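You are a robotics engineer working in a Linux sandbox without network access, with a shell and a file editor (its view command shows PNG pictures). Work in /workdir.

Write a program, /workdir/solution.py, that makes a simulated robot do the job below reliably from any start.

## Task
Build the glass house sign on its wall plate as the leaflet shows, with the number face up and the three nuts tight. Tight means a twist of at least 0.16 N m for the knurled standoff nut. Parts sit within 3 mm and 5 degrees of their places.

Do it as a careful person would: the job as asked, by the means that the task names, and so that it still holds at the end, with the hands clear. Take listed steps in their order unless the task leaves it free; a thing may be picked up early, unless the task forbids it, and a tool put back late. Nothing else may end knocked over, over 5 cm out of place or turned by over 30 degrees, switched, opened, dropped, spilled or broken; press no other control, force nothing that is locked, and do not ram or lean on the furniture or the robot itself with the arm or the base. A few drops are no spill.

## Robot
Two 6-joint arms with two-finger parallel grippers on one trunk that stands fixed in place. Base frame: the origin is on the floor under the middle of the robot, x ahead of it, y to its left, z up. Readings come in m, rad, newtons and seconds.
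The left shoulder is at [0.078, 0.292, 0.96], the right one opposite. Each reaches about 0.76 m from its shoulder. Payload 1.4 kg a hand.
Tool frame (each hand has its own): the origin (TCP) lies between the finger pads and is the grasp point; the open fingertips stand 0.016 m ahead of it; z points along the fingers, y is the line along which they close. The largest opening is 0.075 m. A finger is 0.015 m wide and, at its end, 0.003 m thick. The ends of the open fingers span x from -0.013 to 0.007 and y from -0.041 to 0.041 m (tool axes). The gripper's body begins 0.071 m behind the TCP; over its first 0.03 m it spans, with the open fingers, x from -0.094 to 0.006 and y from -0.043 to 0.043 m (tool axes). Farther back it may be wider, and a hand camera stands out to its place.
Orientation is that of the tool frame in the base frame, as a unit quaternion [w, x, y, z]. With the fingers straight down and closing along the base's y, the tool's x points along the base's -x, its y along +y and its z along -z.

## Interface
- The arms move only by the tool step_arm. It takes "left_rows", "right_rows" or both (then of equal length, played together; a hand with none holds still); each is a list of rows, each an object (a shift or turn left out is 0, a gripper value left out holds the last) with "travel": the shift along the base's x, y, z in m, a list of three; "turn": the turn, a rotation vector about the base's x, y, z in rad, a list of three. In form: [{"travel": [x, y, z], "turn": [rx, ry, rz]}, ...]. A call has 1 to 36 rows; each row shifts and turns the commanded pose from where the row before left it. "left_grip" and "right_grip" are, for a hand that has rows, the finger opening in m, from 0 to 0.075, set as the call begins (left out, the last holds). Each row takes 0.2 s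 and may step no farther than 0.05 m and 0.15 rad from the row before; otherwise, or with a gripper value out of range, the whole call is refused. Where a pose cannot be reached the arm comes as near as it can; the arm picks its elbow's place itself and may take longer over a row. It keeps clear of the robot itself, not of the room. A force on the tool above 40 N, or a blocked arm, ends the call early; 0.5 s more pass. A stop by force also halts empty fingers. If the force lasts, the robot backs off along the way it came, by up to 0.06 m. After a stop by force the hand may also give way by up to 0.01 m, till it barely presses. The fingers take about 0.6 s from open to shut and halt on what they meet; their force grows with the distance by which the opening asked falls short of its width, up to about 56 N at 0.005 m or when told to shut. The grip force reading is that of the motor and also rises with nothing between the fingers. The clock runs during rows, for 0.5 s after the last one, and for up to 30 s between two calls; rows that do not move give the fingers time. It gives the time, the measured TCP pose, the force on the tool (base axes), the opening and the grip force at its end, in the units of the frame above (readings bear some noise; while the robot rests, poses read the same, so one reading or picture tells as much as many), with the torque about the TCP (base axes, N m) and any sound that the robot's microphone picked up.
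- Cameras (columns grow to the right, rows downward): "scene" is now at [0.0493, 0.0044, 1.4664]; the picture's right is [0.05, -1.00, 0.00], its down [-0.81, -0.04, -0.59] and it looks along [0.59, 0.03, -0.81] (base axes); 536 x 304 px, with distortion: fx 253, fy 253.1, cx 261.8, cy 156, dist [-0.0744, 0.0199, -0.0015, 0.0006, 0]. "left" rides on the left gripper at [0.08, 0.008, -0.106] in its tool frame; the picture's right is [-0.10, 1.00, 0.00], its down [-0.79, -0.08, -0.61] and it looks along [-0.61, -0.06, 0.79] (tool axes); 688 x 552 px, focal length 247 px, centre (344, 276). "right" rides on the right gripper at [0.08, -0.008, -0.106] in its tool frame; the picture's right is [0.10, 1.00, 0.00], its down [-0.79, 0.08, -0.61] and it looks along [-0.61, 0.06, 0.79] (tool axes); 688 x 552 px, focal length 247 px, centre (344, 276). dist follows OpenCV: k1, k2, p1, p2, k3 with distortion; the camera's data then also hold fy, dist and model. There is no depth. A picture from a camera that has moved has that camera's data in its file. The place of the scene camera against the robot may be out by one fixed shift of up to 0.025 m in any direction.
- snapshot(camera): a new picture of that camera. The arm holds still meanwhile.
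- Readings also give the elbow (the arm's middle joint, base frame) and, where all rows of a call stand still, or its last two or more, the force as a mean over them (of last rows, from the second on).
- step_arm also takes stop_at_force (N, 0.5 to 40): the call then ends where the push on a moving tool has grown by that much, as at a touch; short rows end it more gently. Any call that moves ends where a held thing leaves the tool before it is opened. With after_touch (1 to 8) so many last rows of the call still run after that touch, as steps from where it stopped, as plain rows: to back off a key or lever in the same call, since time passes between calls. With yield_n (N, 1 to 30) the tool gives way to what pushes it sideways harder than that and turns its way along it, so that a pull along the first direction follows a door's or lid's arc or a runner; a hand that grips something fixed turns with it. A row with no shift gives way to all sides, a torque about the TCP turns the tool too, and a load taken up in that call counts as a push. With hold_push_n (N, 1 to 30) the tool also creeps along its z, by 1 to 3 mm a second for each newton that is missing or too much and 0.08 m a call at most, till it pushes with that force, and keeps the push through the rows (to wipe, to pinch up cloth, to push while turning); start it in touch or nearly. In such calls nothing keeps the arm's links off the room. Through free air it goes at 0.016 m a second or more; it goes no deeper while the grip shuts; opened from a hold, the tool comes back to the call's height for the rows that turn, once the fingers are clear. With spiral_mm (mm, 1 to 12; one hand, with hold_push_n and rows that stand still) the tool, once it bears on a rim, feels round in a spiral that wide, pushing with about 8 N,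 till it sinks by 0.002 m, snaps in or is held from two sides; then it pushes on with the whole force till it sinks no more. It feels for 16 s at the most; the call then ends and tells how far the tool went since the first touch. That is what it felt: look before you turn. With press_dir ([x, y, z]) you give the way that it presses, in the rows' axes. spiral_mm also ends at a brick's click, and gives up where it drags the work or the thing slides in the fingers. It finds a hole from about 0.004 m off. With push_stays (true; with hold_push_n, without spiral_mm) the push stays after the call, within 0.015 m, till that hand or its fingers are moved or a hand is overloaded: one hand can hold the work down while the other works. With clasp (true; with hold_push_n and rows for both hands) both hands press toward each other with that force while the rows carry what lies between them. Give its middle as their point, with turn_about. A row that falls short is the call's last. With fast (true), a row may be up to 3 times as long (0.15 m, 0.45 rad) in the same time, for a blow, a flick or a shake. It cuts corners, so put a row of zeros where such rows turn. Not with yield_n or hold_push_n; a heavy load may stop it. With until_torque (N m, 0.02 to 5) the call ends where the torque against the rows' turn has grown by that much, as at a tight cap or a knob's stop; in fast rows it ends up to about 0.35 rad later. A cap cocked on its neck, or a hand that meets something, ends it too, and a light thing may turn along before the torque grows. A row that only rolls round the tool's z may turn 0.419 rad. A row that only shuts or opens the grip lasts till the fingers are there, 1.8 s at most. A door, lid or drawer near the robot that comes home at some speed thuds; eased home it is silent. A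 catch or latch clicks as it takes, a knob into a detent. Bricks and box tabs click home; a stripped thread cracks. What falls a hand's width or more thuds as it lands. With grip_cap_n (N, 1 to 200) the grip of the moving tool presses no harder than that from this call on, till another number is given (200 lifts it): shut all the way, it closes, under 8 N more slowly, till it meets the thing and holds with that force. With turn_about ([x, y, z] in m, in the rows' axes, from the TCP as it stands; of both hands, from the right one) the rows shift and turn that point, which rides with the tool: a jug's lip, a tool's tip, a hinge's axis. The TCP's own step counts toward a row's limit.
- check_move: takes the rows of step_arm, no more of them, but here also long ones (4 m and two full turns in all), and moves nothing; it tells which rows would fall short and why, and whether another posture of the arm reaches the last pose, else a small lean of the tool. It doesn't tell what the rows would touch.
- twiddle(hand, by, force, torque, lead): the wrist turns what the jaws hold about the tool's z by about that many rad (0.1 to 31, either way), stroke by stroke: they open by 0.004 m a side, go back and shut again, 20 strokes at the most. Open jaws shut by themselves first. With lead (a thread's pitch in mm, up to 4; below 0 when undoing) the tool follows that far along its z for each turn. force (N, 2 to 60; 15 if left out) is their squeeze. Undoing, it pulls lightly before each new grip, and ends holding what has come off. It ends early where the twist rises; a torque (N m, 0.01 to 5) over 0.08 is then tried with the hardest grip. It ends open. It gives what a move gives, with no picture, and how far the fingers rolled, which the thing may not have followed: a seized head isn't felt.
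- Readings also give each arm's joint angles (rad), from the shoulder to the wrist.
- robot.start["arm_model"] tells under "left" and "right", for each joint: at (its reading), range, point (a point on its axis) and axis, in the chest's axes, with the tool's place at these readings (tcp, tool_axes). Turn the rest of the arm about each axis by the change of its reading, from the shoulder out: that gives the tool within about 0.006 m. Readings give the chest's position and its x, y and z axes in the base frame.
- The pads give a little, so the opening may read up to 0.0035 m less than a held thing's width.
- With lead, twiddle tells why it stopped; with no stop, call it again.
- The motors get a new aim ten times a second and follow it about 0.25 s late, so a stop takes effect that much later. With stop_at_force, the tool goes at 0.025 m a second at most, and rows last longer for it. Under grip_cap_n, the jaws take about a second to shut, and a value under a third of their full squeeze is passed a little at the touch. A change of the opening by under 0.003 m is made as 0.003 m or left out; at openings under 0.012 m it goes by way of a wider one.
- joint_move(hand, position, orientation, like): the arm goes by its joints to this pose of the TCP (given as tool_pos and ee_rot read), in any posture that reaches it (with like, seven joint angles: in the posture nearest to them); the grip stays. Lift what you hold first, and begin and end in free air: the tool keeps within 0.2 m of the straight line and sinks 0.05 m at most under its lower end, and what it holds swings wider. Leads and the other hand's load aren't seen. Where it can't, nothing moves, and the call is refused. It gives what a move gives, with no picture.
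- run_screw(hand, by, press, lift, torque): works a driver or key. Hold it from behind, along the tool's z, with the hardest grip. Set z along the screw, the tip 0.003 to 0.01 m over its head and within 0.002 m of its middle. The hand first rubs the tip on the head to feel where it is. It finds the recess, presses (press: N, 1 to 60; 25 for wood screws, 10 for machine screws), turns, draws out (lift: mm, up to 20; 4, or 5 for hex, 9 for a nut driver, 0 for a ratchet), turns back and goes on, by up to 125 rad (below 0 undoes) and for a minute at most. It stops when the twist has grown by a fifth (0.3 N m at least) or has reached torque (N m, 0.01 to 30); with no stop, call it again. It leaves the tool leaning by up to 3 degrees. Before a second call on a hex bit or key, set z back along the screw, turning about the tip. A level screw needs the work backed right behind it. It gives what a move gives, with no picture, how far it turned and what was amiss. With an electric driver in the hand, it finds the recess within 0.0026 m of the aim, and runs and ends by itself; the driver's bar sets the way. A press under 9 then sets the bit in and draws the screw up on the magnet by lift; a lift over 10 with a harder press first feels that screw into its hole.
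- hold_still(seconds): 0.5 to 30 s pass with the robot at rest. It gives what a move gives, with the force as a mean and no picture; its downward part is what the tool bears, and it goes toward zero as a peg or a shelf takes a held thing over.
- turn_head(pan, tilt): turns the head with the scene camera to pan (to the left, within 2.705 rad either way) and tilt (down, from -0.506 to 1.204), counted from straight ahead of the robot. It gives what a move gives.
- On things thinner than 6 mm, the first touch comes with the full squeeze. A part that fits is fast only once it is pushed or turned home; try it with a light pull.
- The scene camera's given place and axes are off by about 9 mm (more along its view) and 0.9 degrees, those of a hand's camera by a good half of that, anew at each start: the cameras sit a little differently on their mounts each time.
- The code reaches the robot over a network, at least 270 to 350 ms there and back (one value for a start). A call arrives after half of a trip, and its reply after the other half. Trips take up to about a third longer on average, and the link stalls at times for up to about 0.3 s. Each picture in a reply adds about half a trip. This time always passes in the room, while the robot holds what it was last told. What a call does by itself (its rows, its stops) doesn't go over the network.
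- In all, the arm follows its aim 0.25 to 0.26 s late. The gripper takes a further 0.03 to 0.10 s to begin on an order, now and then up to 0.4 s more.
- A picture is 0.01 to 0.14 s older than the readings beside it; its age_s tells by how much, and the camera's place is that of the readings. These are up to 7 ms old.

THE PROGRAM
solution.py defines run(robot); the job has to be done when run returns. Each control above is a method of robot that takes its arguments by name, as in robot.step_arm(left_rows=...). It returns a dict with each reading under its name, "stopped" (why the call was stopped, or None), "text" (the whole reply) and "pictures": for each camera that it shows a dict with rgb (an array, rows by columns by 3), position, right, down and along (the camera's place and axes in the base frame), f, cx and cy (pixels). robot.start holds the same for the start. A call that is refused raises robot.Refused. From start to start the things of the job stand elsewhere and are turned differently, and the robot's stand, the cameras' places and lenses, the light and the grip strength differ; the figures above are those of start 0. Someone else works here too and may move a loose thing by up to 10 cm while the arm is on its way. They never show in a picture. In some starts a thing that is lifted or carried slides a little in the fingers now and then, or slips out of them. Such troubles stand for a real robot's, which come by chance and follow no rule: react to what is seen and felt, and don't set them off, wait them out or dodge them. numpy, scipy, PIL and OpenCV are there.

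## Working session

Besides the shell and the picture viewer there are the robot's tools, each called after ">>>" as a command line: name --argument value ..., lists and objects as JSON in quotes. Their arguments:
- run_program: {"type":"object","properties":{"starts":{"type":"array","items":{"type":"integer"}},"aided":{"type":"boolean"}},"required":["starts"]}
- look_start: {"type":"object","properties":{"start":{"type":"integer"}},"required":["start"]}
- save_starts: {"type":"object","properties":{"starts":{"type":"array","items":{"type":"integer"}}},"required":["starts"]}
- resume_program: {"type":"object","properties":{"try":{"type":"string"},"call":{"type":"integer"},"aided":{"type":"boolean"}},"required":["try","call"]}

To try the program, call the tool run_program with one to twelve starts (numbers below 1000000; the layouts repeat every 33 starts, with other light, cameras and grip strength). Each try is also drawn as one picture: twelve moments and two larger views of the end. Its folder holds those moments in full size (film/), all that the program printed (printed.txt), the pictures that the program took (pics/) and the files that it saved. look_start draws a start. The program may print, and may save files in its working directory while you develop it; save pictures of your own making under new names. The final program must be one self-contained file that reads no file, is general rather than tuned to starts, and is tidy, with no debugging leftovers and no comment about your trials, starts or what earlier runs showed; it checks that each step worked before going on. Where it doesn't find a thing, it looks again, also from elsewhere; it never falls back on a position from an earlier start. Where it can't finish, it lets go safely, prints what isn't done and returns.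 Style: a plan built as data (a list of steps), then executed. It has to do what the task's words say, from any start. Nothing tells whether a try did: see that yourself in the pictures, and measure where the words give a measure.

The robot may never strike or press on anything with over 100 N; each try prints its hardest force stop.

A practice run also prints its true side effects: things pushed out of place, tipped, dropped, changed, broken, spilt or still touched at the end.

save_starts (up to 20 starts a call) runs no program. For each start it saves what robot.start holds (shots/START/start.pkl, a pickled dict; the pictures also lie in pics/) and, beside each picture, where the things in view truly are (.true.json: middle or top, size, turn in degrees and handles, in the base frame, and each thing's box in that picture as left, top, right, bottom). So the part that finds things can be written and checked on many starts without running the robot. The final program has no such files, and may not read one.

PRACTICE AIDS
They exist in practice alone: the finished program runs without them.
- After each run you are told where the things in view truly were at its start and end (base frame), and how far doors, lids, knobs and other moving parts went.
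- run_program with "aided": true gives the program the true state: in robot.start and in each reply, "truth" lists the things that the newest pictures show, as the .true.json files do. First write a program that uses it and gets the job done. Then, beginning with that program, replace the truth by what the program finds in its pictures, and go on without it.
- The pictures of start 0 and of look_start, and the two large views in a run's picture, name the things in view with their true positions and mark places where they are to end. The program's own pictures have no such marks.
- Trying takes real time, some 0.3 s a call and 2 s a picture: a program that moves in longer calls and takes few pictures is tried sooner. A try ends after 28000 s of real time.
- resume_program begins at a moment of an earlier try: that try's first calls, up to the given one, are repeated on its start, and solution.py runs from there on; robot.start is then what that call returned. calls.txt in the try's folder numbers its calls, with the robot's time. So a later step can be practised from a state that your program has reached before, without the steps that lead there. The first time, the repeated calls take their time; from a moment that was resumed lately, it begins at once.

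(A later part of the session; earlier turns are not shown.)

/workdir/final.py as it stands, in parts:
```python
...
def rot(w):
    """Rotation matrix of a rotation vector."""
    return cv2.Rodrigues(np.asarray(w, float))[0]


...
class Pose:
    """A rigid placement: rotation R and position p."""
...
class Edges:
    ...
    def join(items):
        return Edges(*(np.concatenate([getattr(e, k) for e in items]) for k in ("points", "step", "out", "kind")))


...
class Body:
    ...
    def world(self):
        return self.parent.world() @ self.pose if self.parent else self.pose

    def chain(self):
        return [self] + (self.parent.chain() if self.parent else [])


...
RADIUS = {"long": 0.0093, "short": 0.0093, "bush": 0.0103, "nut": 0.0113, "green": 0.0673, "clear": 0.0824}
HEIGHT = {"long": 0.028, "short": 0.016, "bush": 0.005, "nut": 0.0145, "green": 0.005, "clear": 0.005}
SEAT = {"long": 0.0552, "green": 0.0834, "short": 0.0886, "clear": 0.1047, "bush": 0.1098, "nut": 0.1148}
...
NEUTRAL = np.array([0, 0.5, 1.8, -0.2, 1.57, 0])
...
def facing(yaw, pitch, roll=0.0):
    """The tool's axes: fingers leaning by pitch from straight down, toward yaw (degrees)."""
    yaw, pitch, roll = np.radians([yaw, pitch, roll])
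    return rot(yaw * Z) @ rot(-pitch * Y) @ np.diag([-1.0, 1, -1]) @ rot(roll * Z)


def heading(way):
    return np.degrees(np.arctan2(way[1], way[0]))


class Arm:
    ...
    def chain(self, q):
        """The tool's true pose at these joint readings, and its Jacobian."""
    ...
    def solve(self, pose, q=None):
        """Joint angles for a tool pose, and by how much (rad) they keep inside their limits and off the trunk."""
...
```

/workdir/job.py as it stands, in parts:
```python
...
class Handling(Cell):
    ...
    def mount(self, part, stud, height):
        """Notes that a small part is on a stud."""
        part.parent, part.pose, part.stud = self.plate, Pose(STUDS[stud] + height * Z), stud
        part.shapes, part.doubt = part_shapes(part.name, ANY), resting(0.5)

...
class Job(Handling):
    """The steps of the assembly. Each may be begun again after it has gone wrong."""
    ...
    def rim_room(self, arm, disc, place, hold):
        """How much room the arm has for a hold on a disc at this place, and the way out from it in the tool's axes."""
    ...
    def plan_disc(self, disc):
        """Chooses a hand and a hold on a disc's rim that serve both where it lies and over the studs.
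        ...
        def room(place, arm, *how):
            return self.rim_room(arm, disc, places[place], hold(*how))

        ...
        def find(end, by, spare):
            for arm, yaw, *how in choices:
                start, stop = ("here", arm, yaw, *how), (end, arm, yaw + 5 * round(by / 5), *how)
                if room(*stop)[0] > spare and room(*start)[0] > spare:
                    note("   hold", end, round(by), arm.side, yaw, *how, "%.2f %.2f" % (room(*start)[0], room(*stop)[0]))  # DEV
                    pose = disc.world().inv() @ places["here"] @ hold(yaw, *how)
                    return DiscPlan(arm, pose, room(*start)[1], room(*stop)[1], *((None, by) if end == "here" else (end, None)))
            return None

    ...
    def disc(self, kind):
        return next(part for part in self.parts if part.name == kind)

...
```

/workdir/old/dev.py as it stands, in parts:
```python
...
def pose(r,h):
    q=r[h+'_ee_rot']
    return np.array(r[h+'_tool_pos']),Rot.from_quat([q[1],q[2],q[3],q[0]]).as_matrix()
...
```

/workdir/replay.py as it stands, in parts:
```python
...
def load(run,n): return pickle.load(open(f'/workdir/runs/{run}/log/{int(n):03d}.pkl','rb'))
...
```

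```bash
cd /workdir && ls runs | tail -20 && cat dev_rim.py && cat t_cond.py && cat devlog.py && cat t_dry.py
```

```text
028_start102
028_start103
028_start105
028_start106
028_start107
028_start112
028_start116
028_start125
028_start127
028_start130
029_start100
029_start101
029_start102
029_start103
029_start105
029_start106
029_start112
029_start116
029_start127
029_start130
import os, sys, traceback
os.environ["OMP_NUM_THREADS"] = "1"
sys.path.insert(0, "/workdir")
import job
from job import *

def try_rim(c, kind):
    disc = c.disc(kind)
    plan = c.plan_disc(disc)
    c.take_rim(disc, plan)
    c.leave_disc(plan.arm, disc, c.board, disc.home.p[2])

def run(robot):
    try:
        T = [t["centre"] for t in robot.start["truth"] if "green" in t["name"]]
        if T and abs(T[0][1] - 0.135) < 0.01:
            del job.PLAN[10:]
        else:
            del job.PLAN[3:]
            job.PLAN += [Step("look", Job.look_out, OUTLOOKS[1]), Step("look", Job.look_out, OUTLOOKS[2])]
        job.PLAN.append(Step("rim", try_rim, ("clear",)))
        job.run(Spy(robot))
    except Exception:
        note(traceback.format_exc())
from replay import *
from devlog import fmt
import os
for run in sorted(glob.glob('runs/029_*')):
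    run=run[5:]; c,_=pickle.load(open(f'runs/{run}/ck_02.pkl','rb'))
    base={}
    for f in sorted(glob.glob(f'runs/{run}/log/*.pkl')):
        e=pickle.load(open(f,'rb')); r=e['reply']
        for k,p in e['pics']:
            a=c.arms[k=='right']; q=np.array(r[k+'_joint angles'])[JOINTS]; nom,J=a.nominal(q); nom.p=np.array(r[k+'_tool_pos'])
            d=(nom.inv()@Picture(p).given).minus(a.camera.pose); base.setdefault(k,d); d=d-base[k]
            s=np.linalg.svd(J*np.repeat([1,0.2],3)[:,None])[1][-1]
            if e['tag'] in('disc hover','disc near','disc at') or np.linalg.norm(d[:3])>0.0015 or np.linalg.norm(d[3:])>0.005: print(run[9:],f[-7:-4],e['tag'],k,np.degrees(q).round(0),'smin %.3f'%s,'drift',fmt(d))
import pickle, time, builtins, os
import numpy as np
np.set_printoptions(linewidth=200, suppress=True, precision=4, legacy="1.25")
T0 = time.time()
os.getcwd() == "/workdir" or os.makedirs("log", exist_ok=True)
STATE = dict(calls=0, move=0.0, pic=0.0, pics=0, n=0, recent=[], reply={}, truth=None)


def note(*a):
    with open("dev.txt", "a") as f:
        builtins.print(*a, file=f)


def fmt(d):
    d = np.asarray(d)
    return "[" + " ".join("%.1f" % v for v in d[:3] * 1e3) + (" ; " + " ".join("%.1f" % v for v in np.degrees(d[3:])) if len(d) > 3 else "") + "]"


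class Spy:
    def __init__(self, robot):
        self.robot, self.start, self.Refused = robot, robot.start, robot.Refused
        for t in robot.start.get("truth") or []:
            if "board" in t["name"]:
                STATE["C"] = np.array([t["centre"][0] + 0.02, t["centre"][1], 0.76])

    def __getattr__(self, name):
        def call(**k):
            t = time.time()
            STATE["calls"] += 1
            r = getattr(self.robot, name)(**k)
            if r.get("truth"):
                STATE["truth"] = r["truth"]
                for x in r["truth"]:
                    if "board" in x["name"] and "C" not in STATE:
                        STATE["C"] = np.array([x["centre"][0] + 0.02, x["centre"][1], 0.76])
            if name == "snapshot":
                STATE["pic"] += time.time() - t
                STATE["pics"] += 1
                STATE["recent"] = STATE["recent"][-3:] + [(k["camera"], r["pictures"][k["camera"]])]
            else:
                STATE["move"] += time.time() - t
                STATE["reply"] = {a: b for a, b in r.items() if a not in ("pictures", "truth")}
                odd = [l for l in r["text"].split("\n") if ("reach" in l or "sound" in l or "stop" in l or "heard" in l or "left the" in l) and "so far" not in l]
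                if odd:
                    note("   !!", r["time"], odd)
            return r
        return call


def state(c):
    B = c.bodies() + [a.camera for a in c.arms]
    return [(b.name, b.pose.p, b.pose.R, B.index(b.parent) if b.parent else None) for b in B], [a.opening for a in c.arms]


def record(c, kind, tag, n, views=None, priors=None, seek=None):
    if kind == "state":
        STATE["before"] = state(c)
        return
    STATE["n"] += 1
    B = c.bodies()
    pickle.dump(dict(tag=tag, before=STATE["before"], state=state(c), pics=STATE["recent"][-n:], truth=STATE["truth"], reply=STATE["reply"],
                     priors={B.index(b): (p.p, p.R, cov) for b, (p, cov) in priors.items() if b in B}), open("log/%03d.pkl" % STATE["n"], "wb"))
    from vis import agreement, Pose
    out = []
    for k, b in enumerate(B):
        if b in priors and (b.name in ("left", "right") or b in (seek or ())):
            was = Pose(*STATE["before"][0][k][1:3])
            tool = b.name in ("left", "right")
            out.append(f"| {b.name} {fmt(b.pose.minus(was))} " + "/".join("%.2f" % (agreement([v], None if tool else [b]) or -1) for v in views if not tool or v.camera.parent is b))
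    note("look#%d" % STATE["n"], tag, *out)


NAMES = {"long": "long", "short": "short", "bush": "bush", "nut": "nut", "green": "green", "clear": "clear", "plate": "plate"}


def truth(c, body):
    """True place relative to the true board, mm."""
    if not STATE["truth"] or STATE.get("C") is None:
        return ""
    p = c.board.pose.inv()(body.middle() if hasattr(body, "middle") else body.world().p)
    T = [t for t in STATE["truth"] if NAMES[body.name] in t["name"]]
    if not T:
        return ""
    t = min(T, key=lambda t: np.linalg.norm(t["centre"] - STATE["C"] - p))
    return f"true {np.round((t['centre'] - STATE['C']) * 1e3).astype(int)} y{t['yaw']:.0f} t{t['tilt']}"


def checkpoint(c, name):
    robot, c.robot = c.robot, None
    pickle.dump((c, {k: STATE[k] for k in ("calls", "n", "C") if k in STATE}), open(f"ck_{name}.pkl", "wb"))
    c.robot = robot
    note(f"=== {name}: calls {STATE['calls']} sim {STATE['reply'].get('time')} real {time.time() - T0:.0f} cpu {time.process_time():.0f} move {STATE['move']:.0f} pic {STATE['pic']:.0f}/{STATE['pics']}")


def nut_yaw(c, nut):
    T = [t for t in STATE["truth"] or [] if "nut" in t["name"]]
    if not T or "C" not in STATE:
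        return 0
    p = c.board.pose.inv()(nut.middle())
    return min(T, key=lambda t: np.linalg.norm(t["centre"] - STATE["C"] - p))["yaw"]


def dump(c):
    STATE["troubles"] = STATE.get("troubles", 0) + 1
    for part in c.lost + [p for a in c.arms for p in c.held(a)]:
        for t in STATE["truth"] or []:
            if NAMES[part.name] in t["name"] and "C" in STATE:
                note("    is", part.name, np.round((t["centre"] - STATE["C"]) * 1e3).astype(int), "y", t["yaw"], "t", t["tilt"])
    checkpoint(c, "t%d" % STATE["troubles"])
import sys,time,pickle,types,json,glob
import job,cell,devlog
from job import *
V=len(sys.argv)>2
job.note=cell.note=lambda *a: print('   ',*a) if a[0]=='unreachable' or a[0].startswith('Traceback') or V and a[0].split()[0] in ('hold','strokes','stir') else None
job.checkpoint=lambda *a:None; job.dump=lambda *a:None
STATE['reply']={'time':0,'left_gripper_force':0,'right_gripper_force':0}
class Dry(Job):
    high=1; rows=0; worst=1
    def play(self,aims,grips=None,gain=0,wait=0,**o):
        self.rows+=max(len(a.rows(v)) for a,v in aims.items())+wait+5
        for arm,a in aims.items():
            arm.aim=a[-1]; arm.q=a[-1]+arm.sag(a[-1]); arm.tool.pose=arm.chain(arm.q)[0]
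            arm.torque=np.array([0,0,0.5 if o.get('grip_cap_n',0)>30 else 0.1]); arm.force=np.zeros(3)
            if grips and arm in grips:
                g=grips[arm]
                if g==0:
                    p=min(self.parts,key=lambda p:np.linalg.norm(p.middle()-arm.tool.pose([0,0,.01]))-(RADIUS[p.name] if p.name in POSTS and abs(arm.tool.pose.R[2,1])>.7 else 0)); g=p.width(arm.tool.pose.R)
                arm.opening=g
        return True
    def look(self,arms,seek=None,tag=''): return []
    def expect(self,*a): pass
    def kept(self,v): return [View(None,None,[])]
    def peer(self,p):
        v=Job.peer(self,p)
        if len(v)<2: print('   one peer',np.round(p,2))
        return v
    def on_stud(self,views,kind,stud):
        h=0.0038 if kind=='bush' and self.high>0 else 0; self.high-=kind=='bush'
        return Match(100,.9,Pose(self.stud(stud,SEAT[kind]+h)))
job.agreement=lambda *a:1; job.find_turn=lambda *a:None
import arm as A
A.FRICTION[:]=0; A.PLAY[:]=0
L=[(.5,0),(.5,.1),(.55,0),(.55,.05),(.6,-.1),(.6,.1),(.65,-.05),(.65,.1),(.65,0),(.6,0),(.6,-.05),(.6,.05),(.657,0),(.492,0)]
for C in (L[int(sys.argv[1])::2] if sys.argv[1] in "01" else L[8:9]):
    r=types.SimpleNamespace(start=pickle.load(open('shots/0/start.pkl','rb')),Refused=ZeroDivisionError)
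    c=Dry(r); c.board.pose=Pose([*C,0.76]); t=time.time()
    ok=all(carry_out(c,s) for s in PLAN[2:])
    for o in OUTLOOKS: attempt(c,Step('outlook',Job.look_out,o))
    attempt(c,STAND_CLEAR)
    print(C,ok,'sim %.0f cpu %.0f'%(c.rows*.2,time.time()-t))
```

```bash
cd /workdir && grep -n "" runs/029_start102/dev.txt | sed -n '/## 10/,$p' | cut -c1-260 | head -60; cat kit.py | sed -n 1,140p
```

```text
181:## 10 rim
182:   hold 0.1047 0 right 50 30 90 0.07 0.08
183:look#63 disc hover | clear [-0.1 0.4 0.0 ; -0.0 -0.0 -0.0] 0.60 | right [4.6 4.6 -1.3 ; 0.1 0.0 -0.5] 0.66
184:  trials 0.28 0.37 0.37 0.37 0.36 0.37 0.38 0.38
185:look#64 disc near | clear [0.0 -0.0 -0.0 ; -0.0 -0.0 -0.0] 0.41 | right [-0.3 5.7 -8.6 ; 1.8 2.6 0.3] 0.47
186:  settle right [0.2 -6.0 3.7] [0.4 0.2 8.8] [0.2 0.1 -1.2]
187:look#65 disc at | right [7.3 -0.6 10.3 ; -1.5 -2.5 -0.9] 0.45
188:  settle right [-11.9 3.7 -16.3] [-1.5 0.5 -5.6] [1.0 0.2 2.2] [1.4 0.1 4.1] [1.6 0.1 2.8] [0.5 0.7 0.9]
189:  rim true [  55 -270   55] y-153 t40 opening 0.0
190:TROUBLE rim the fingers have missed the clear disc 429.0
191:    is clear [  55 -270   55] y -153.0 t 40
192:=== t3: calls 224 sim 429.0 real 1097 cpu 144 move 755 pic 178/110
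193:  settle right [-0.9 -0.1 0.6]
194:Traceback (most recent call last):
195:  File "/workdir/job.py", line 825, in attempt
196:    step.action(job, *step.arguments)
197:    ~~~~~~~~~~~^^^^^^^^^^^^^^^^^^^^^^
198:  File "solution.py", line 8, in try_rim
199:    disc = c.disc(kind)
200:  File "/workdir/job.py", line 585, in disc
201:    return next(part for part in self.parts if part.name == kind)
202:StopIteration
203:
204:TROUBLE rim  433.5
205:    is clear [  60 -273   48] y -141.0 t 34
206:=== t4: calls 226 sim 433.5 real 1126 cpu 144 move 784 pic 178/110
207:Traceback (most recent call last):
208:  File "/workdir/job.py", line 825, in attempt
209:    step.action(job, *step.arguments)
210:    ~~~~~~~~~~~^^^^^^^^^^^^^^^^^^^^^^
211:  File "solution.py", line 8, in try_rim
212:    disc = c.disc(kind)
213:  File "/workdir/job.py", line 585, in disc
214:    return next(part for part in self.parts if part.name == kind)
215:StopIteration
216:
217:TROUBLE rim  435.4
218:    is clear [  60 -273   48] y -141.0 t 34
219:=== t5: calls 227 sim 435.4 real 1129 cpu 144 move 786 pic 178/110
220:Traceback (most recent call last):
221:  File "/workdir/job.py", line 825, in attempt
222:    step.action(job, *step.arguments)
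223:    ~~~~~~~~~~~^^^^^^^^^^^^^^^^^^^^^^
224:  File "solution.py", line 8, in try_rim
225:    disc = c.disc(kind)
226:  File "/workdir/job.py", line 585, in disc
227:    return next(part for part in self.parts if part.name == kind)
228:StopIteration
229:
230:TROUBLE rim  435.4
231:    is clear [  60 -273   48] y -141.0 t 34
232:=== t6: calls 227 sim 435.4 real 1129 cpu 144 move 786 pic 178/110
from vis import *

# The kit, in the board's frame: its origin is on the mat under the wall plate's middle.
STUDS = [0.05 * np.array([np.cos(a), np.sin(a), 0]) for a in np.radians([0, 120, 240])]
MAT_TOP = 0.76
STUD_TOP = 0.123
POST_TOP = 0.06
PLATE_PLACE = (0.0008, 0.0002, 0.0004)
POSTS = {"green": (0.02, 0.235), "clear": (0.02, -0.235)}
MAT_FRONT, MAT_BACK, MAT_SIDE = -0.179, 0.137, 0.347
ROW_X = -0.13
ROW_Y = {"long": (0.206, 0.258, 0.31), "short": (0.05, 0.102, 0.154),
         "bush": (-0.05, -0.102, -0.154), "nut": (-0.206, -0.258, -0.31)}
RADIUS = {"long": 0.0093, "short": 0.0093, "bush": 0.0103, "nut": 0.0113, "green": 0.0673, "clear": 0.0824}
HEIGHT = {"long": 0.028, "short": 0.016, "bush": 0.005, "nut": 0.0145, "green": 0.005, "clear": 0.005}
SEAT = {"long": 0.0552, "green": 0.0834, "short": 0.0886, "clear": 0.1047, "bush": 0.1098, "nut": 0.1148}
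WEIGHT = {"long": 0.15, "short": 0.1, "bush": 0.0, "nut": 0.15, "green": 1.75, "clear": 2.6}
SMALL, TWO_ENDED = ("long", "short", "bush", "nut"), ("bush", "nut")
# How far a part's foot reaches under its origin.
FOOT = {"long": 0, "short": 0, "bush": 0.0038, "nut": 0, "green": 0, "clear": 0}
# Runs of the outline of the number on the clear disc, in mm, with the paint on their left.
NUMBER = [[(-15.7, 27.3), (-16.1, 3.8)], [(-10.6, 5.2), (-10.4, 19.2)], [(7.7, 12.4), (-10.5, 27.7)],
          [(-5.7, 17.6), (7.6, 6.2), (16.1, 3.9), (23.1, 7.1), (26.0, 14.6)], [(24.5, -28.9), (24.9, -5.4)],
          [(19.4, -6.8), (19.1, -21.3)], [(17.6, -22.3), (-16.1, -7.7)], [(-16.2, -13.4), (22.5, -29.6)]]


def box(lo, hi):
    return np.array([(x, y, z) for x in (lo[0], hi[0]) for y in (lo[1], hi[1]) for z in (lo[2], hi[2])])


def board_shapes():
    """The mat's rim, the nest, the posts and the bushes' holders; then the board, the table and the leaflet's room."""
    rim = [line([MAT_BACK, -MAT_SIDE, 0], [MAT_BACK, MAT_SIDE, 0], X, MAT),
           line([MAT_FRONT, -MAT_SIDE, -0.001], [MAT_FRONT, MAT_SIDE, -0.001], -X, MAT)]
    rim += [line([MAT_FRONT, s * MAT_SIDE, 0], [MAT_BACK, s * MAT_SIDE, 0], s * Y, MAT) for s in (-1, 1)]
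    nest = [(0.058 * np.cos(a), 0.058 * np.sin(a)) for a in np.radians(np.arange(30, 360, 60))]
    return ([Marks(Edges.join(rim)), Block(nest, 0, 0.05, WOOD, top=False)]
            + [Cylinder(0.0338, 0, POST_TOP, WOOD, at=at, top=False) for at in POSTS.values()]
            + [Cylinder(0.0086, 0, 0.012, WOOD, at=(ROW_X, y), top=False) for y in ROW_Y["bush"]]
            + [Lump(box((-0.181, -0.35, -0.02), (0.14, 0.35, -0.001))), Lump(box((-0.4, -0.7, -0.06), (0.4, 0.7, -0.02))),
               Lump(box((0.15, -0.35, -0.02), (0.3, 0.35, 0.25)))])


def plate_shapes():
    shapes = [Block([s[:2] for s in STUDS], 0.05, SEAT["long"], ANY, rounding=0.0148)]
    for s in STUDS:
        shapes += [Cylinder(0.003, SEAT["long"] + 0.001, STUD_TOP - 0.002, ANY, at=s, top=False, bottom=False),
                   Cylinder(0.0018, STUD_TOP - 0.001, STUD_TOP, ANY, at=s, bottom=False)]
    return shapes


def part_shapes(kind, contrast=LIGHT):
    """A part's shapes. Its origin is the middle of its underside (of a bush: of its flange's underside).

    The last shape of a disc shows how it is turned."""
    r, h = RADIUS[kind], HEIGHT[kind]
    if kind == "nut":
        return [Cylinder(r, 0, h - 0.0015, contrast, top=False), Cylinder(r - 0.0013, h - 0.0015, h, contrast, bottom=False)]
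    if kind == "bush":
        return [Cylinder(r, 0, h, contrast), Cylinder(0.0049, -FOOT[kind], 0, contrast, top=False)]
    if kind == "green":
        return [Cylinder(r, 0, h, GREEN), Marks(Edges.join([circle(0.005, s + h * Z, MINT) for s in STUDS]), Z)]
    if kind == "clear":
        inner = circle(0.0715, h * Z)
        ring, number = [circle(0.0755, h * Z, LIGHT), Edges(inner.points, inner.step, -inner.out, LIGHT)], []
        for run in NUMBER:
            p = np.c_[np.array(run) * 1e-3, np.full(len(run), h)]
            number += [line(a, b, np.cross(unit(b - a), Z), LIGHT, 0.0003) for a, b in zip(p, p[1:])]
        return [Cylinder(r, 0, h, MINT), Marks(Edges.join(ring), Z), Marks(Edges.join(number), Z)]
    return [Cylinder(r, 0, h, contrast)]


def bore_marks(kind):
    """The dark mouths of a small part's bore; a nut is closed at its top."""
    ends = [(-FOOT[kind], -Z)] + [(HEIGHT[kind], Z)] * (kind != "nut")
    return [Marks(circle(0.0034, z * Z, DARK), way) for z, way in ends]


class Part(Body):
    """A loose part of the kit, till it has a stud."""

    def __init__(self, kind, pose, parent):
        super().__init__(kind, pose, parent, part_shapes(kind), resting(1.5, 1.5 if kind in POSTS else 0.02))
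        self.stud, self.home, self.turns = None, pose, 0

    def middle(self):
        return self.world()(HEIGHT[self.name] / 2 * Z)

    def axis(self):
        return self.world().R[:, 2]

    def width(self, R):
        """Its width between the fingers of a tool with these axes."""
        return HEIGHT[self.name] + FOOT[self.name] if abs(self.axis() @ R[:, 1]) > 0.7 else 2 * RADIUS[self.name]


def rest_place(kind, i=0):
    """Where the kit's layout has a part."""
    if kind in POSTS:
        return np.array([*POSTS[kind], POST_TOP])
    return np.array([ROW_X, ROW_Y[kind][i], 0.012 if kind == "bush" else 0.0])


# A finger in the tool's frame, in mm (x, y outward from its pad, z): runs of its outline with their outward ways,
# and the corners of its two convex pieces.
FINGER = [([(-6.7, 0, 14.7), (-16, 0, 5), (-26, 0.5, -6.7), (-39.4, 1.3, -23.1)], (-1, 0, 1)),
          ([(5.9, 3.2, 14), (5.9, 6.3, -4), (6, 7.7, -11.7), (5.9, 16.3, -31.9), (6, 22.9, -47.9)], (0, 1, 0)),
          ([(5, 0, 16), (-7, 0, 16)], (0, -1, 0.3)),
          ([(6, 0.3, 16), (6, 2.7, 16)], (0, 0, 1))]
FINGER_PIECES = [[(6, 0, 16), (-8, 0, 16), (6, 3, 16), (-8, 3, 16), (6, 0, -12), (6, 8, -12), (-31, 0, -12), (-31, 8, -12)],
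                 [(6, 0, -12), (6, 8, -12), (-31, 0, -12), (-31, 8, -12), (6, 0, -70), (6, 30, -60),
                  (-94, 0, -50), (-94, 28, -53), (-94, 0, -70), (-94, 28, -70)]]


def on_finger(points, side, opening):
    return (np.array(points) * 1e-3 + opening / 2 * Y) * [1, side, 1]


def finger_marks(opening):
    runs = []
    for side in (-1, 1):
        for points, out in FINGER:
            p = on_finger(points, side, opening)
            runs += [line(a, b, np.array(out) * [1, side, 1], DARK, 0.0002) for a, b in zip(p, p[1:])]
    return [Marks(Edges.join(runs))]


@lru_cache(64)
def gripper_shapes(opening, margin=0.0):
    """The fingers, grown by a margin, the gripper's body and the wrist."""
    grown = box([-margin] * 3, [margin] * 3) if margin else np.zeros((1, 3))
    fingers = [Lump((on_finger(piece, side, opening)[:, None] + grown).reshape(-1, 3))
               for side in (-1, 1) for piece in FINGER_PIECES]
    return fingers + [Lump(box((-0.096, -0.046, -0.101), (0.008, 0.046, -0.069))), Lump(box((-0.08, -0.036, -0.23), (-0.008, 0.036, -0.1)))]


def camera_shapes(mount):
    """The hand camera's housing and its stalk."""
    housing = mount(box([-0.012, -0.012, -0.02], [0.012, 0.012, 0.002]))
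    return [Lump(housing), Lump(np.r_[box((0.0, -0.006, -0.098), (0.008, 0.006, -0.082)), mount.p + box([-0.006] * 3, [0.006] * 3)])]
```

```bash
cd /workdir && export OMP_NUM_THREADS=1 && cat t_side.py replay.py && python t_cond.py 2>&1 | cut -c1-170
```

```text
from replay import *
ims=[]
for run,n,which in [a.split(':') for a in sys.argv[2:]]:
    B,V=views(load(run,n),which)
    im=draw(V[0],2)
    ims.append(label(im[360:1104,400:1376],f'{run} {n} {which} %.2f'%agreement(V)))
sheet(ims,2,scale=float(sys.argv[1]))
from arm import *
from show import sheet
import pickle,glob,sys
from m0 import draw
def load(run,n): return pickle.load(open(f'/workdir/runs/{run}/log/{int(n):03d}.pkl','rb'))
def build(state):
    S,ops=state; B=[]
    for name,p,R,par in S:
        sh=board_shapes() if name=='board' else plate_shapes() if name=='plate' else part_shapes(name,ANY if par is not None and par>0 and name not in POSTS else LIGHT) if name in RADIUS else gripper_shapes(round(ops[name=='right'],3),0.0012) if name!='camera' else []
        B.append(Body(name,Pose(p,R),None,sh))
    for b,s in zip(B,S): b.parent=None if s[3] is None else B[s[3]]
    return B
def views(e,which='state'):
    B=build(e[which]); V=[]
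    for cam,p in e['pics']:
        v=View(Picture(p),B[-2+(cam=='right')],B[:-2]); v.search(2); v.tag=f"{cam[0]} {e['tag']}"; V.append(v)
    return B,V
def label(im,t):
    im=np.ascontiguousarray(im); cv2.putText(im,t,(3,14),0,0.5,(0,0,255),1); return im
if __name__=='__main__':
    # run cols scale half centre(hand letter, p plate or f full) overlay looks
    run,cols,scale,half,who,over=sys.argv[1:7]; ims=[]
    for n in sys.argv[7:]:
        only=n[-1] if n[-1] in 'lr' else None; n=n.rstrip('lr')
        B,V=views(load(run,n))
        for v in V:
            if only and v.tag[0]!=only: continue
            if over=='0': v.edges=v.edges[:1]; v.owner=v.owner[:1]; v.weight=v.weight[:1]; v.found=v.found[:1]; v.normal=v.normal[:1]
            c=None if who=='f' else ((B[1].world()([0,0,0.1]) if who=='p' else B[-4+(who=='r')].world()([0.006,0,0.016])-0.012*Z),int(half))
            ims.append(label(draw(v,int(scale),crop=c),n+' '+v.tag))
    sheet(ims,int(cols))
100 005 disc hover right [-23.  70.  83. -64.   8.  88.] smin 0.017 drift [0.4 -0.5 0.3 ; -0.1 0.0 -0.2]
100 006 disc near right [-23.  76.  79. -65.   6.  86.] smin 0.015 drift [0.5 -0.7 0.4 ; -0.1 -0.1 -0.1]
100 007 disc at right [-21.  72.  95. -77.   8.  89.] smin 0.019 drift [0.4 -0.6 0.9 ; -0.2 -0.1 -0.5]
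101 005 disc hover right [-21.  64.  99. -70.   8. -90.] smin 0.018 drift [-0.5 -0.2 -0.2 ; 0.1 0.3 -0.3]
101 006 disc near right [-21.  71.  95. -73.   8. -90.] smin 0.017 drift [-0.9 -0.4 -0.4 ; 0.1 0.3 -0.2]
101 007 disc at right [-18.  70. 102. -79.  11. -89.] smin 0.024 drift [-1.2 0.2 -0.1 ; 0.0 0.3 -0.1]
102 009 grasp right [45. 47. 91. -5. 87. -1.] smin 0.072 drift [0.0 0.2 0.3 ; -0.0 -0.3 -0.1]
102 012 aim left [ 23.  46.  68.  17.  58. -27.] smin 0.052 drift [-0.8 -1.2 -0.4 ; -0.0 0.2 -0.0]
102 013 fed left [ 23.  46.  68.  17.  58. -27.] smin 0.052 drift [-0.7 -1.3 -0.1 ; -0.0 0.2 -0.0]
102 014 done left [ 23.  46.  68.  17.  58. -27.] smin 0.052 drift [-0.7 -1.6 0.8 ; 0.1 0.1 0.1]
102 018 aim left [36. 50. 55. 27. 91. -0.] smin 0.044 drift [1.7 -0.0 0.7 ; -0.1 0.4 -0.0]
102 026 hover right [51. 60. 54. 18. 88. -1.] smin 0.044 drift [0.0 1.0 -0.1 ; -0.1 -0.2 -0.3]
102 031 done left [ 30.  35.  87.   6.  61. -23.] smin 0.065 drift [-0.9 -1.2 -0.4 ; 0.0 0.2 -0.1]
102 032 disc hover left [-10.  63. 100. -76.  35.  89.] smin 0.067 drift [-1.0 -0.6 -0.6 ; -0.1 0.0 -0.1]
102 033 disc near left [-10.  71.  95. -79.  35.  89.] smin 0.068 drift [-1.0 -0.6 -1.0 ; 0.0 0.0 0.2]
102 034 disc at left [ -5.  71.  96. -79.  40.  89.] smin 0.075 drift [-0.7 -0.0 -0.7 ; -0.0 0.0 0.1]
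102 041 disc low left [ 24.  68.  92. -73.  69.  90.] smin 0.105 drift [-2.6 -0.3 -1.4 ; 0.0 0.3 0.1]
102 059 over left [ 30.  35.  87.   6.  62. -22.] smin 0.065 drift [-0.5 -1.7 0.5 ; 0.0 0.1 0.1]
102 063 disc hover right [-32.  87.  42. -40.   7.  85.] smin 0.016 drift [-0.5 -0.0 -0.3 ; -0.0 -0.1 0.0]
102 064 disc near right [-32.  98.  30. -44.   5.  91.] smin 0.011 drift [0.5 -0.7 -0.2 ; 0.1 -0.1 0.8]
102 065 disc at right [-31.  80.  69. -63.   7.  88.] smin 0.016 drift [-3.1 3.9 1.2 ; -0.1 -0.8 -0.8]
103 005 disc hover right [-25.  65.  94. -69.  25.  92.] smin 0.051 drift [-0.5 0.0 -0.8 ; 0.0 -0.0 0.1]
103 006 disc near right [-25.  72.  92. -73.  25.  92.] smin 0.051 drift [-0.5 0.4 0.3 ; -0.0 -0.1 -0.1]
103 007 disc at right [-21.  74.  86. -70.  28.  93.] smin 0.058 drift [-0.5 0.3 -0.8 ; -0.0 -0.1 -0.0]
105 003 out right [30. 55. 33. 64. 99. 11.] smin 0.021 drift [-0.6 0.2 -0.2 ; 0.1 0.3 -0.0]
105 005 disc hover right [ -9.  59. 110. -78.  38.  88.] smin 0.068 drift [-0.6 0.2 -0.6 ; 0.1 0.1 -0.0]
105 006 disc near right [ -9.  68. 106. -82.  37.  88.] smin 0.068 drift [-1.2 0.1 -0.8 ; 0.1 0.2 -0.1]
105 007 disc at right [ -4.  68. 105. -81.  42.  89.] smin 0.076 drift [-0.6 0.4 -0.7 ; 0.1 0.3 -0.0]
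106 005 disc hover right [-17.  78.  64. -53.   8.  91.] smin 0.019 drift [0.1 -0.6 -0.2 ; -0.0 0.0 0.1]
106 006 disc near right [-17.  85.  58. -52.   8.  90.] smin 0.018 drift [-0.2 0.3 0.4 ; -0.1 -0.1 -0.1]
106 007 disc at right [-14.  78.  76. -65.  10.  92.] smin 0.023 drift [0.7 -0.2 0.1 ; -0.0 -0.1 -0.0]
112 005 disc hover right [-19.  60. 111. -79.  30.  86.] smin 0.057 drift [0.3 0.1 -0.1 ; 0.0 -0.1 0.0]
112 006 disc near right [-20.  68. 108. -84.  30.  86.] smin 0.058 drift [0.2 0.7 -0.0 ; 0.1 -0.1 -0.0]
112 007 disc at right [-16.  69. 103. -79.  34.  85.] smin 0.064 drift [-0.2 0.1 -0.4 ; 0.0 0.0 -0.0]
116 004 out left [ -0.  57.  29.  73.  64. -49.] smin 0.017 drift [-2.3 1.8 -2.7 ; -0.6 -0.6 0.4]
116 004 out right [-10.  54.  34.  76.  64. -60.] smin 0.023 drift [0.8 0.8 2.2 ; -0.4 0.3 0.0]
116 005 disc hover right [-29.  68.  83. -64.   7.  90.] smin 0.016 drift [-0.5 -0.2 -1.5 ; 0.0 -0.1 0.1]
116 006 disc near right [-29.  76.  78. -67.   6.  92.] smin 0.015 drift [-0.1 0.1 -0.7 ; 0.0 0.0 0.1]
116 007 disc at right [-25.  77.  80. -69.  11.  93.] smin 0.025 drift [0.2 -0.2 -0.8 ; 0.0 -0.1 0.1]
127 005 disc hover right [-16.  62. 104. -74.  39.  93.] smin 0.071 drift [-0.3 1.0 -0.1 ; -0.0 0.0 0.0]
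127 006 disc near right [-17.  70. 101. -78.  39.  93.] smin 0.073 drift [-0.3 0.6 0.1 ; -0.1 -0.0 -0.0]
127 007 disc at right [-13.  72.  95. -73.  43.  93.] smin 0.078 drift [-0.6 1.0 -0.1 ; -0.1 0.1 -0.1]
130 005 disc hover right [ -5.  60. 107. -76.  46.  88.] smin 0.079 drift [0.1 0.1 -0.1 ; 0.1 0.0 0.2]
130 006 disc near right [ -5.  69. 102. -80.  46.  88.] smin 0.081 drift [-1.0 0.2 -0.2 ; 0.0 0.0 0.1]
130 007 disc at right [ -2.  72.  94. -75.  48.  88.] smin 0.085 drift [-0.4 0.1 -0.3 ; 0.0 0.1 0.0]
```

```bash
cd /workdir && export OMP_NUM_THREADS=1 && python t_side.py 0.8 029_start102:63:state 029_start102:64:before 029_start102:64:state 029_start102:65:state && echo ok
```

```text
ok
```

View /workdir/tmp/a.png

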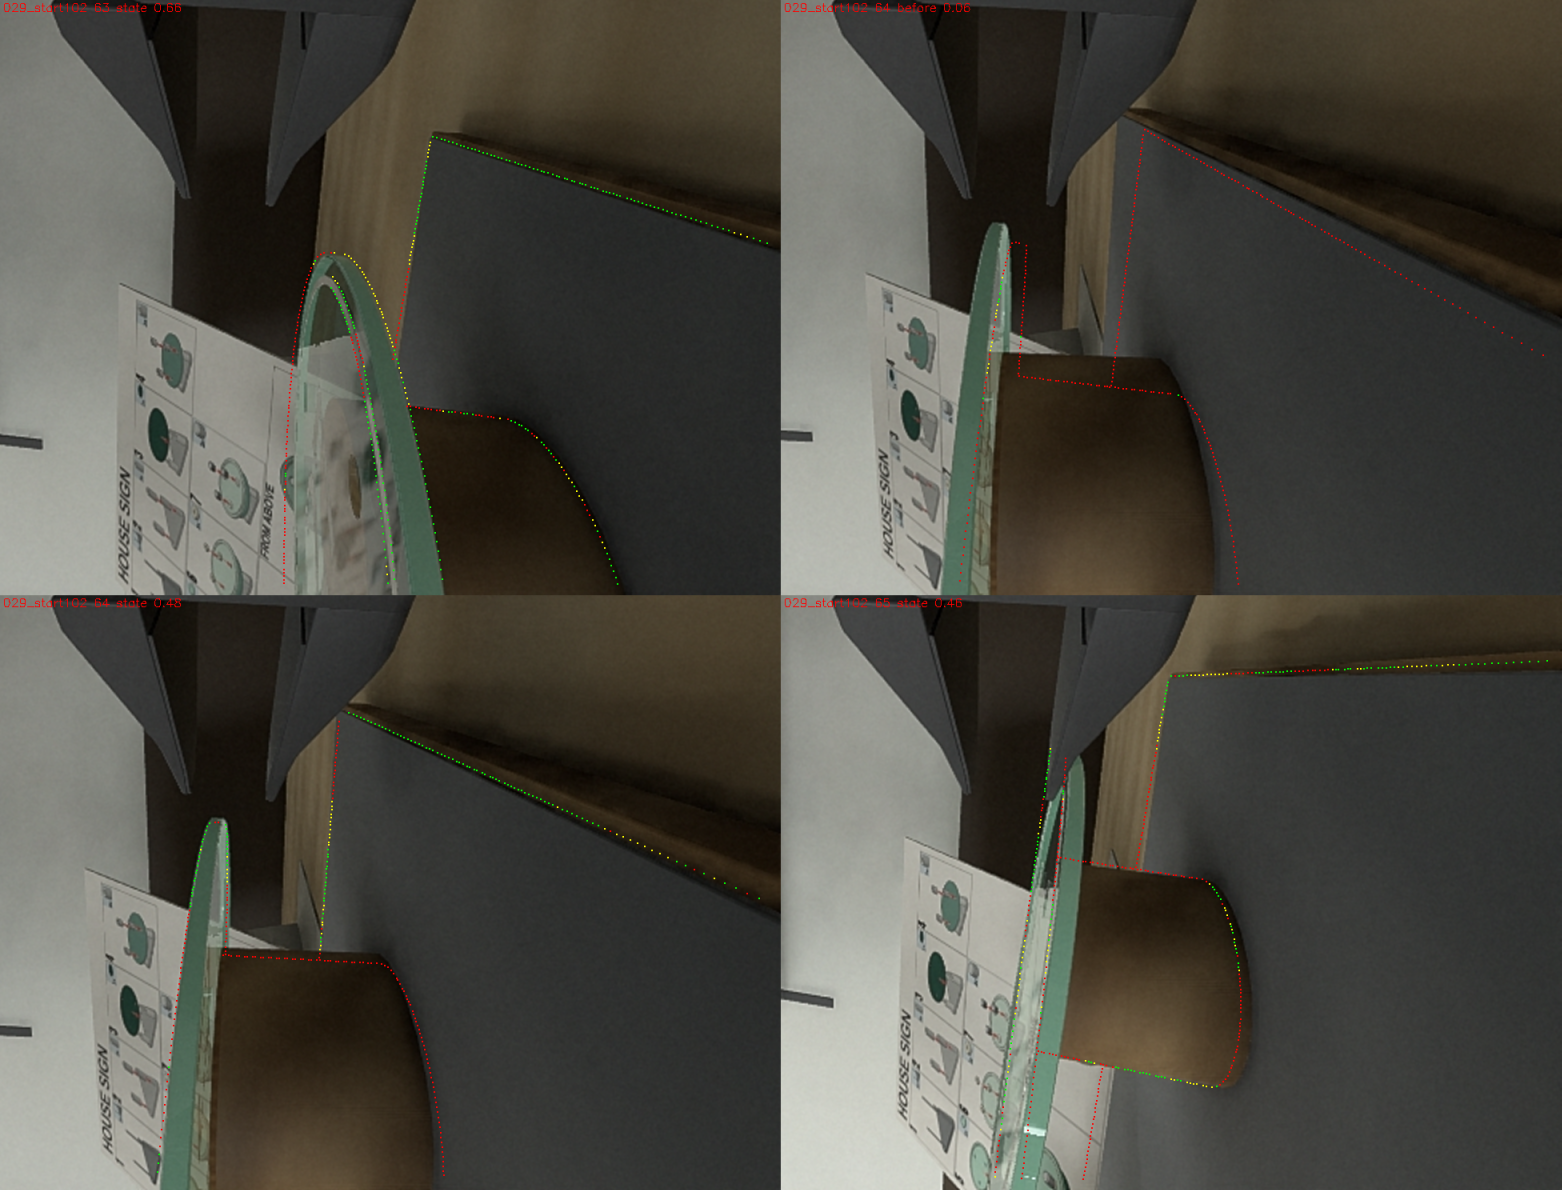

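```bash
cd /workdir && export OMP_NUM_THREADS=1 && cat > t_holds.py <<'EOF'
import sys,time,pickle,types
import job,cell
from job import *
job.note=cell.note=lambda *a:None
L=[(.6,-.1),(.5,0),(.55,0),(.55,.05),(.6,-.05),(.65,-.05),(.6,0),(.65,0),(.5,.1),(.6,.1),(.65,.1),(.6,.05)]
def smin(arm,pose):
    q,_=arm.solve(pose,NEUTRAL); J=arm.chain(q)[1]
    return np.linalg.svd(J*np.repeat([1,0.2],3)[:,None])[1][-1],np.degrees(q).round(0)
for C in L[int(sys.argv[1])::2][:int(sys.argv[2])]:
    r=types.SimpleNamespace(start=pickle.load(open('shots/0/start.pkl','rb')))
    c=Job(r); c.board.pose=Pose([*C,0.76])
    for i in range(3): c.mount([p for p in c.parts if p.name=='long' and p.stud is None][0],i,SEAT['long'])
    for kind in ('green','clear'):
        d=c.disc(kind)
        if kind=='clear':
            g=c.disc('green'); g.parent=c.plate; g.pose=Pose(SEAT['green']*Z)
            for i in range(3): c.mount([p for p in c.parts if p.name=='short' and p.stud is None][0],i,SEAT['short'])
        for ang in (0,):
            d.pose=Pose(d.pose.p,rot(np.radians(ang)*Z))
            for k in range(4):
                p=c.plan_disc(d)
                at=d.world()@p.hold
                end=(c.plate.world()@Pose(p.release*Z)@p.hold) if p.turn is None else Pose(d.world().p,rot(np.radians(p.turn)*Z)@d.world().R)@p.hold
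                S=[smin(p.arm,x) for x in (at@Pose(p.way_in),at,end,end@Pose(p.way_out))]
                print(C,kind,p.arm.side,'yaw %.0f'%heading(at.R[:,2]),p.release,p.turn,' | '.join('%.3f e%.0f w%.0f'%(s,q[2],q[4]) for s,q in S))
                if p.turn is None: break
                d.pose=Pose(d.pose.p,rot(np.radians(p.turn)*Z)@d.pose.R)
EOF
(python t_holds.py 0 9 > tmp/h0.txt & python t_holds.py 1 9 > tmp/h1.txt; wait); cat tmp/h0.txt tmp/h1.txt; nproc
```

```text
(0.6, -0.1) green left yaw -50 0.0834 None 0.060 e102 w31 | 0.070 e103 w37 | 0.103 e96 w67 | 0.098 e108 w67
(0.6, -0.1) clear right yaw 50 0.1047 None 0.018 e45 w8 | 0.024 e66 w11 | 0.068 e103 w37 | 0.060 e110 w32
(0.55, 0) green left yaw -65 0.0834 None 0.016 e89 w7 | 0.019 e102 w9 | 0.073 e111 w40 | 0.067 e109 w36
(0.55, 0) clear right yaw 60 0.1047 None 0.016 e65 w7 | 0.024 e77 w10 | 0.070 e98 w38 | 0.070 e79 w36
(0.6, -0.05) green left yaw -50 0.0834 None 0.052 e105 w26 | 0.060 e102 w31 | 0.096 e103 w62 | 0.090 e111 w58
(0.6, -0.05) clear right yaw 55 0.1047 None 0.016 e90 w7 | 0.024 e86 w11 | 0.071 e110 w40 | 0.063 e113 w35
(0.6, 0) green left yaw -50 0.0834 None 0.041 e101 w20 | 0.050 e98 w24 | 0.089 e107 w55 | 0.081 e110 w49
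(0.6, 0) clear right yaw 55 0.1047 None 0.028 e97 w13 | 0.035 e92 w16 | 0.079 e108 w46 | 0.074 e115 w44
(0.5, 0.1) green left yaw -55 0.098 None 0.012 e70 w5 | 0.011 e85 w5 | 0.061 e115 w34 | 0.057 e109 w29
(0.5, 0.1) clear right yaw 65 0.1047 None 0.021 e99 w9 | 0.031 e103 w15 | 0.079 e106 w46 | 0.075 e93 w41
(0.65, 0.1) green left yaw -35 0.0834 None 0.056 e91 w27 | 0.062 e85 w31 | 0.093 e107 w60 | 0.087 e106 w53
(0.65, 0.1) clear right yaw 40 0.1047 None 0.076 e101 w42 | 0.084 e98 w47 | 0.108 e93 w76 | 0.103 e104 w75
(0.5, 0) green right yaw 20 None 30 0.045 e41 w134 | 0.090 e72 w130 | 0.110 e85 w88 | 0.108 e80 w96
(0.5, 0) green right yaw 20 0.0834 None 0.078 e72 w138 | 0.066 e61 w135 | 0.042 e104 w159 | 0.033 e92 w165
(0.5, 0) clear right yaw 60 0.1047 None 0.015 e78 w7 | 0.019 e94 w8 | 0.069 e112 w39 | 0.069 e97 w37
(0.55, 0.05) green left yaw -55 None 15 0.018 e68 w8 | 0.023 e84 w10 | 0.051 e104 w25 | 0.042 e100 w20
(0.55, 0.05) green left yaw -60 0.0834 None 0.017 e83 w7 | 0.016 e104 w7 | 0.043 e107 w21 | 0.032 e108 w15
(0.55, 0.05) clear right yaw 65 0.1047 None 0.016 e68 w7 | 0.022 e83 w10 | 0.071 e96 w38 | 0.067 e79 w34
(0.65, -0.05) green left yaw -35 0.0834 None 0.078 e102 w44 | 0.085 e99 w49 | 0.109 e96 w78 | 0.104 e106 w78
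(0.65, -0.05) clear right yaw 35 0.1047 None 0.062 e100 w31 | 0.068 e95 w35 | 0.094 e111 w66 | 0.089 e112 w58
(0.65, 0) green left yaw -30 0.0834 None 0.078 e105 w44 | 0.085 e101 w49 | 0.106 e104 w80 | 0.101 e108 w73
(0.65, 0) clear right yaw 35 0.1047 None 0.068 e101 w36 | 0.076 e99 w41 | 0.100 e108 w72 | 0.094 e115 w68
(0.6, 0.1) green left yaw -55 0.0834 None 0.020 e99 w9 | 0.019 e82 w8 | 0.067 e108 w36 | 0.057 e109 w30
(0.6, 0.1) clear right yaw 55 0.1047 None 0.051 e105 w25 | 0.057 e99 w29 | 0.094 e98 w59 | 0.089 e108 w57
(0.6, 0.05) green left yaw -55 0.0834 None 0.023 e98 w10 | 0.030 e89 w14 | 0.076 e107 w43 | 0.067 e109 w37
(0.6, 0.05) clear right yaw 50 0.1047 None 0.048 e104 w23 | 0.056 e103 w28 | 0.092 e108 w60 | 0.086 e115 w56
1
```

```bash
cd /workdir && export OMP_NUM_THREADS=1 && cat > t_holds2.py <<'EOF'
import sys,time,pickle,types
import job,cell
from job import *
job.note=cell.note=lambda *a:None
def smin(arm,pose):
    q,_=arm.solve(pose,NEUTRAL); J=arm.chain(q)[1]
    return np.linalg.svd(J*np.repeat([1,0.2],3)[:,None])[1][-1],np.degrees(q).round(0)
c,_=pickle.load(open('runs/029_start102/ck_09.pkl','rb'))
disc=c.disc('clear')
def hold(yaw, aside, roll):
    R, inward = facing(yaw, 90, roll), rot(np.radians(yaw + aside) * Z) @ X
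    return Pose(HEIGHT[disc.name] / 2 * Z - (RADIUS[disc.name] - 0.014) * inward - R @ [-0.003, 0, 0.008], R)
print(c.board.pose.p,[np.degrees(a.offset).round(1) for a in c.arms],[a.stand for a in c.arms])
here=Pose(disc.world().p); end=Pose(c.plate.world()(SEAT['clear']*Z))
for arm in c.arms:
  for yaw in range(-85,86,5):
    for aside in range(-100,101,10):
        for roll in (-90,90):
            h=hold(yaw,aside,roll)
            if arm.room([here@h])<-0.04 or arm.room([end@h])<-0.04: continue
            a,wi=c.rim_room(arm,disc,here,h)
            if a<-0.04: continue
            b,wo=c.rim_room(arm,disc,end,h)
            if b<-0.04: continue
            S=[smin(arm,x) for x in (here@h@Pose(wi),here@h,end@h)]
            print(arm.side,yaw,aside,roll,'%.2f %.2f'%(a,b),' | '.join('%.3f e%.0f w%.0f'%(s,q[2],q[4]) for s,q in S), (h.R@wi*1e3).round())
EOF
time python t_holds2.py
```

```text
[ 0.6053 -0.1022  0.76  ] [array([-0.4,  0.4,  0.3,  1.7,  0.1,  0.8]), array([ 1.3,  0.3, -0.2,  2.3,  3.4,  2.3])] [array([ 0.0106, -0.0027,  0.0021]), array([ 0.0122, -0.0039, -0.    ])]
right 25 70 90 0.08 -0.03 0.067 e84 w31 | 0.073 e92 w35 | 0.093 e118 w65 [  4. -42.   0.]
right 30 60 90 0.08 -0.02 0.057 e82 w24 | 0.064 e89 w29 | 0.089 e117 w58 [ -0. -42.   0.]
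right 30 70 90 0.08 0.02 0.060 e77 w26 | 0.065 e86 w29 | 0.091 e114 w58 [  7. -37.   0.]
right 35 50 90 0.08 0.00 0.047 e79 w18 | 0.054 e86 w23 | 0.085 e116 w52 [ -4. -42.  -0.]
right 35 60 90 0.08 0.03 0.049 e72 w20 | 0.056 e82 w23 | 0.086 e112 w52 [  4. -42.  -0.]
right 40 40 90 0.08 0.03 0.036 e76 w13 | 0.044 e82 w17 | 0.080 e114 w45 [ -7. -41.  -0.]
right 40 50 90 0.08 0.05 0.038 e69 w14 | 0.045 e78 w18 | 0.081 e110 w45 [ -0. -42.   0.]
right 40 60 90 0.08 0.01 0.041 e61 w15 | 0.047 e74 w18 | 0.082 e107 w45 [  7. -41.   0.]
right 45 40 90 0.08 0.06 0.026 e66 w8 | 0.035 e74 w12 | 0.074 e108 w39 [ -4. -42.  -0.]
right 50 -10 90 0.03 -0.03 0.017 e97 w4 | 0.024 e88 w7 | 0.068 e118 w36 [-37.  -7.  -0.]
right 50 30 90 0.07 0.08 0.018 e29 w6 | 0.024 e70 w7 | 0.067 e106 w33 [ 44. -37.  -0.]
right 55 -20 90 -0.04 0.01 0.008 e95 w-0 | 0.014 e84 w3 | 0.063 e115 w31 [-38.  -3.  -0.]
right 55 -10 90 -0.03 0.04 0.009 e98 w0 | 0.013 e80 w2 | 0.061 e113 w30 [-52.  14.  -0.]
right 55 40 -90 0.04 -0.01 0.018 e62 w4 | 0.017 e89 w4 | 0.067 e116 w34 [ 60. -28.   0.]
right 55 70 90 -0.04 0.08 0.007 e25 w-0 | 0.019 e32 w6 | 0.064 e84 w29 [-25. -53.  -0.]
real	0m26.658s
user	0m25.845s
sys	0m0.432s
```

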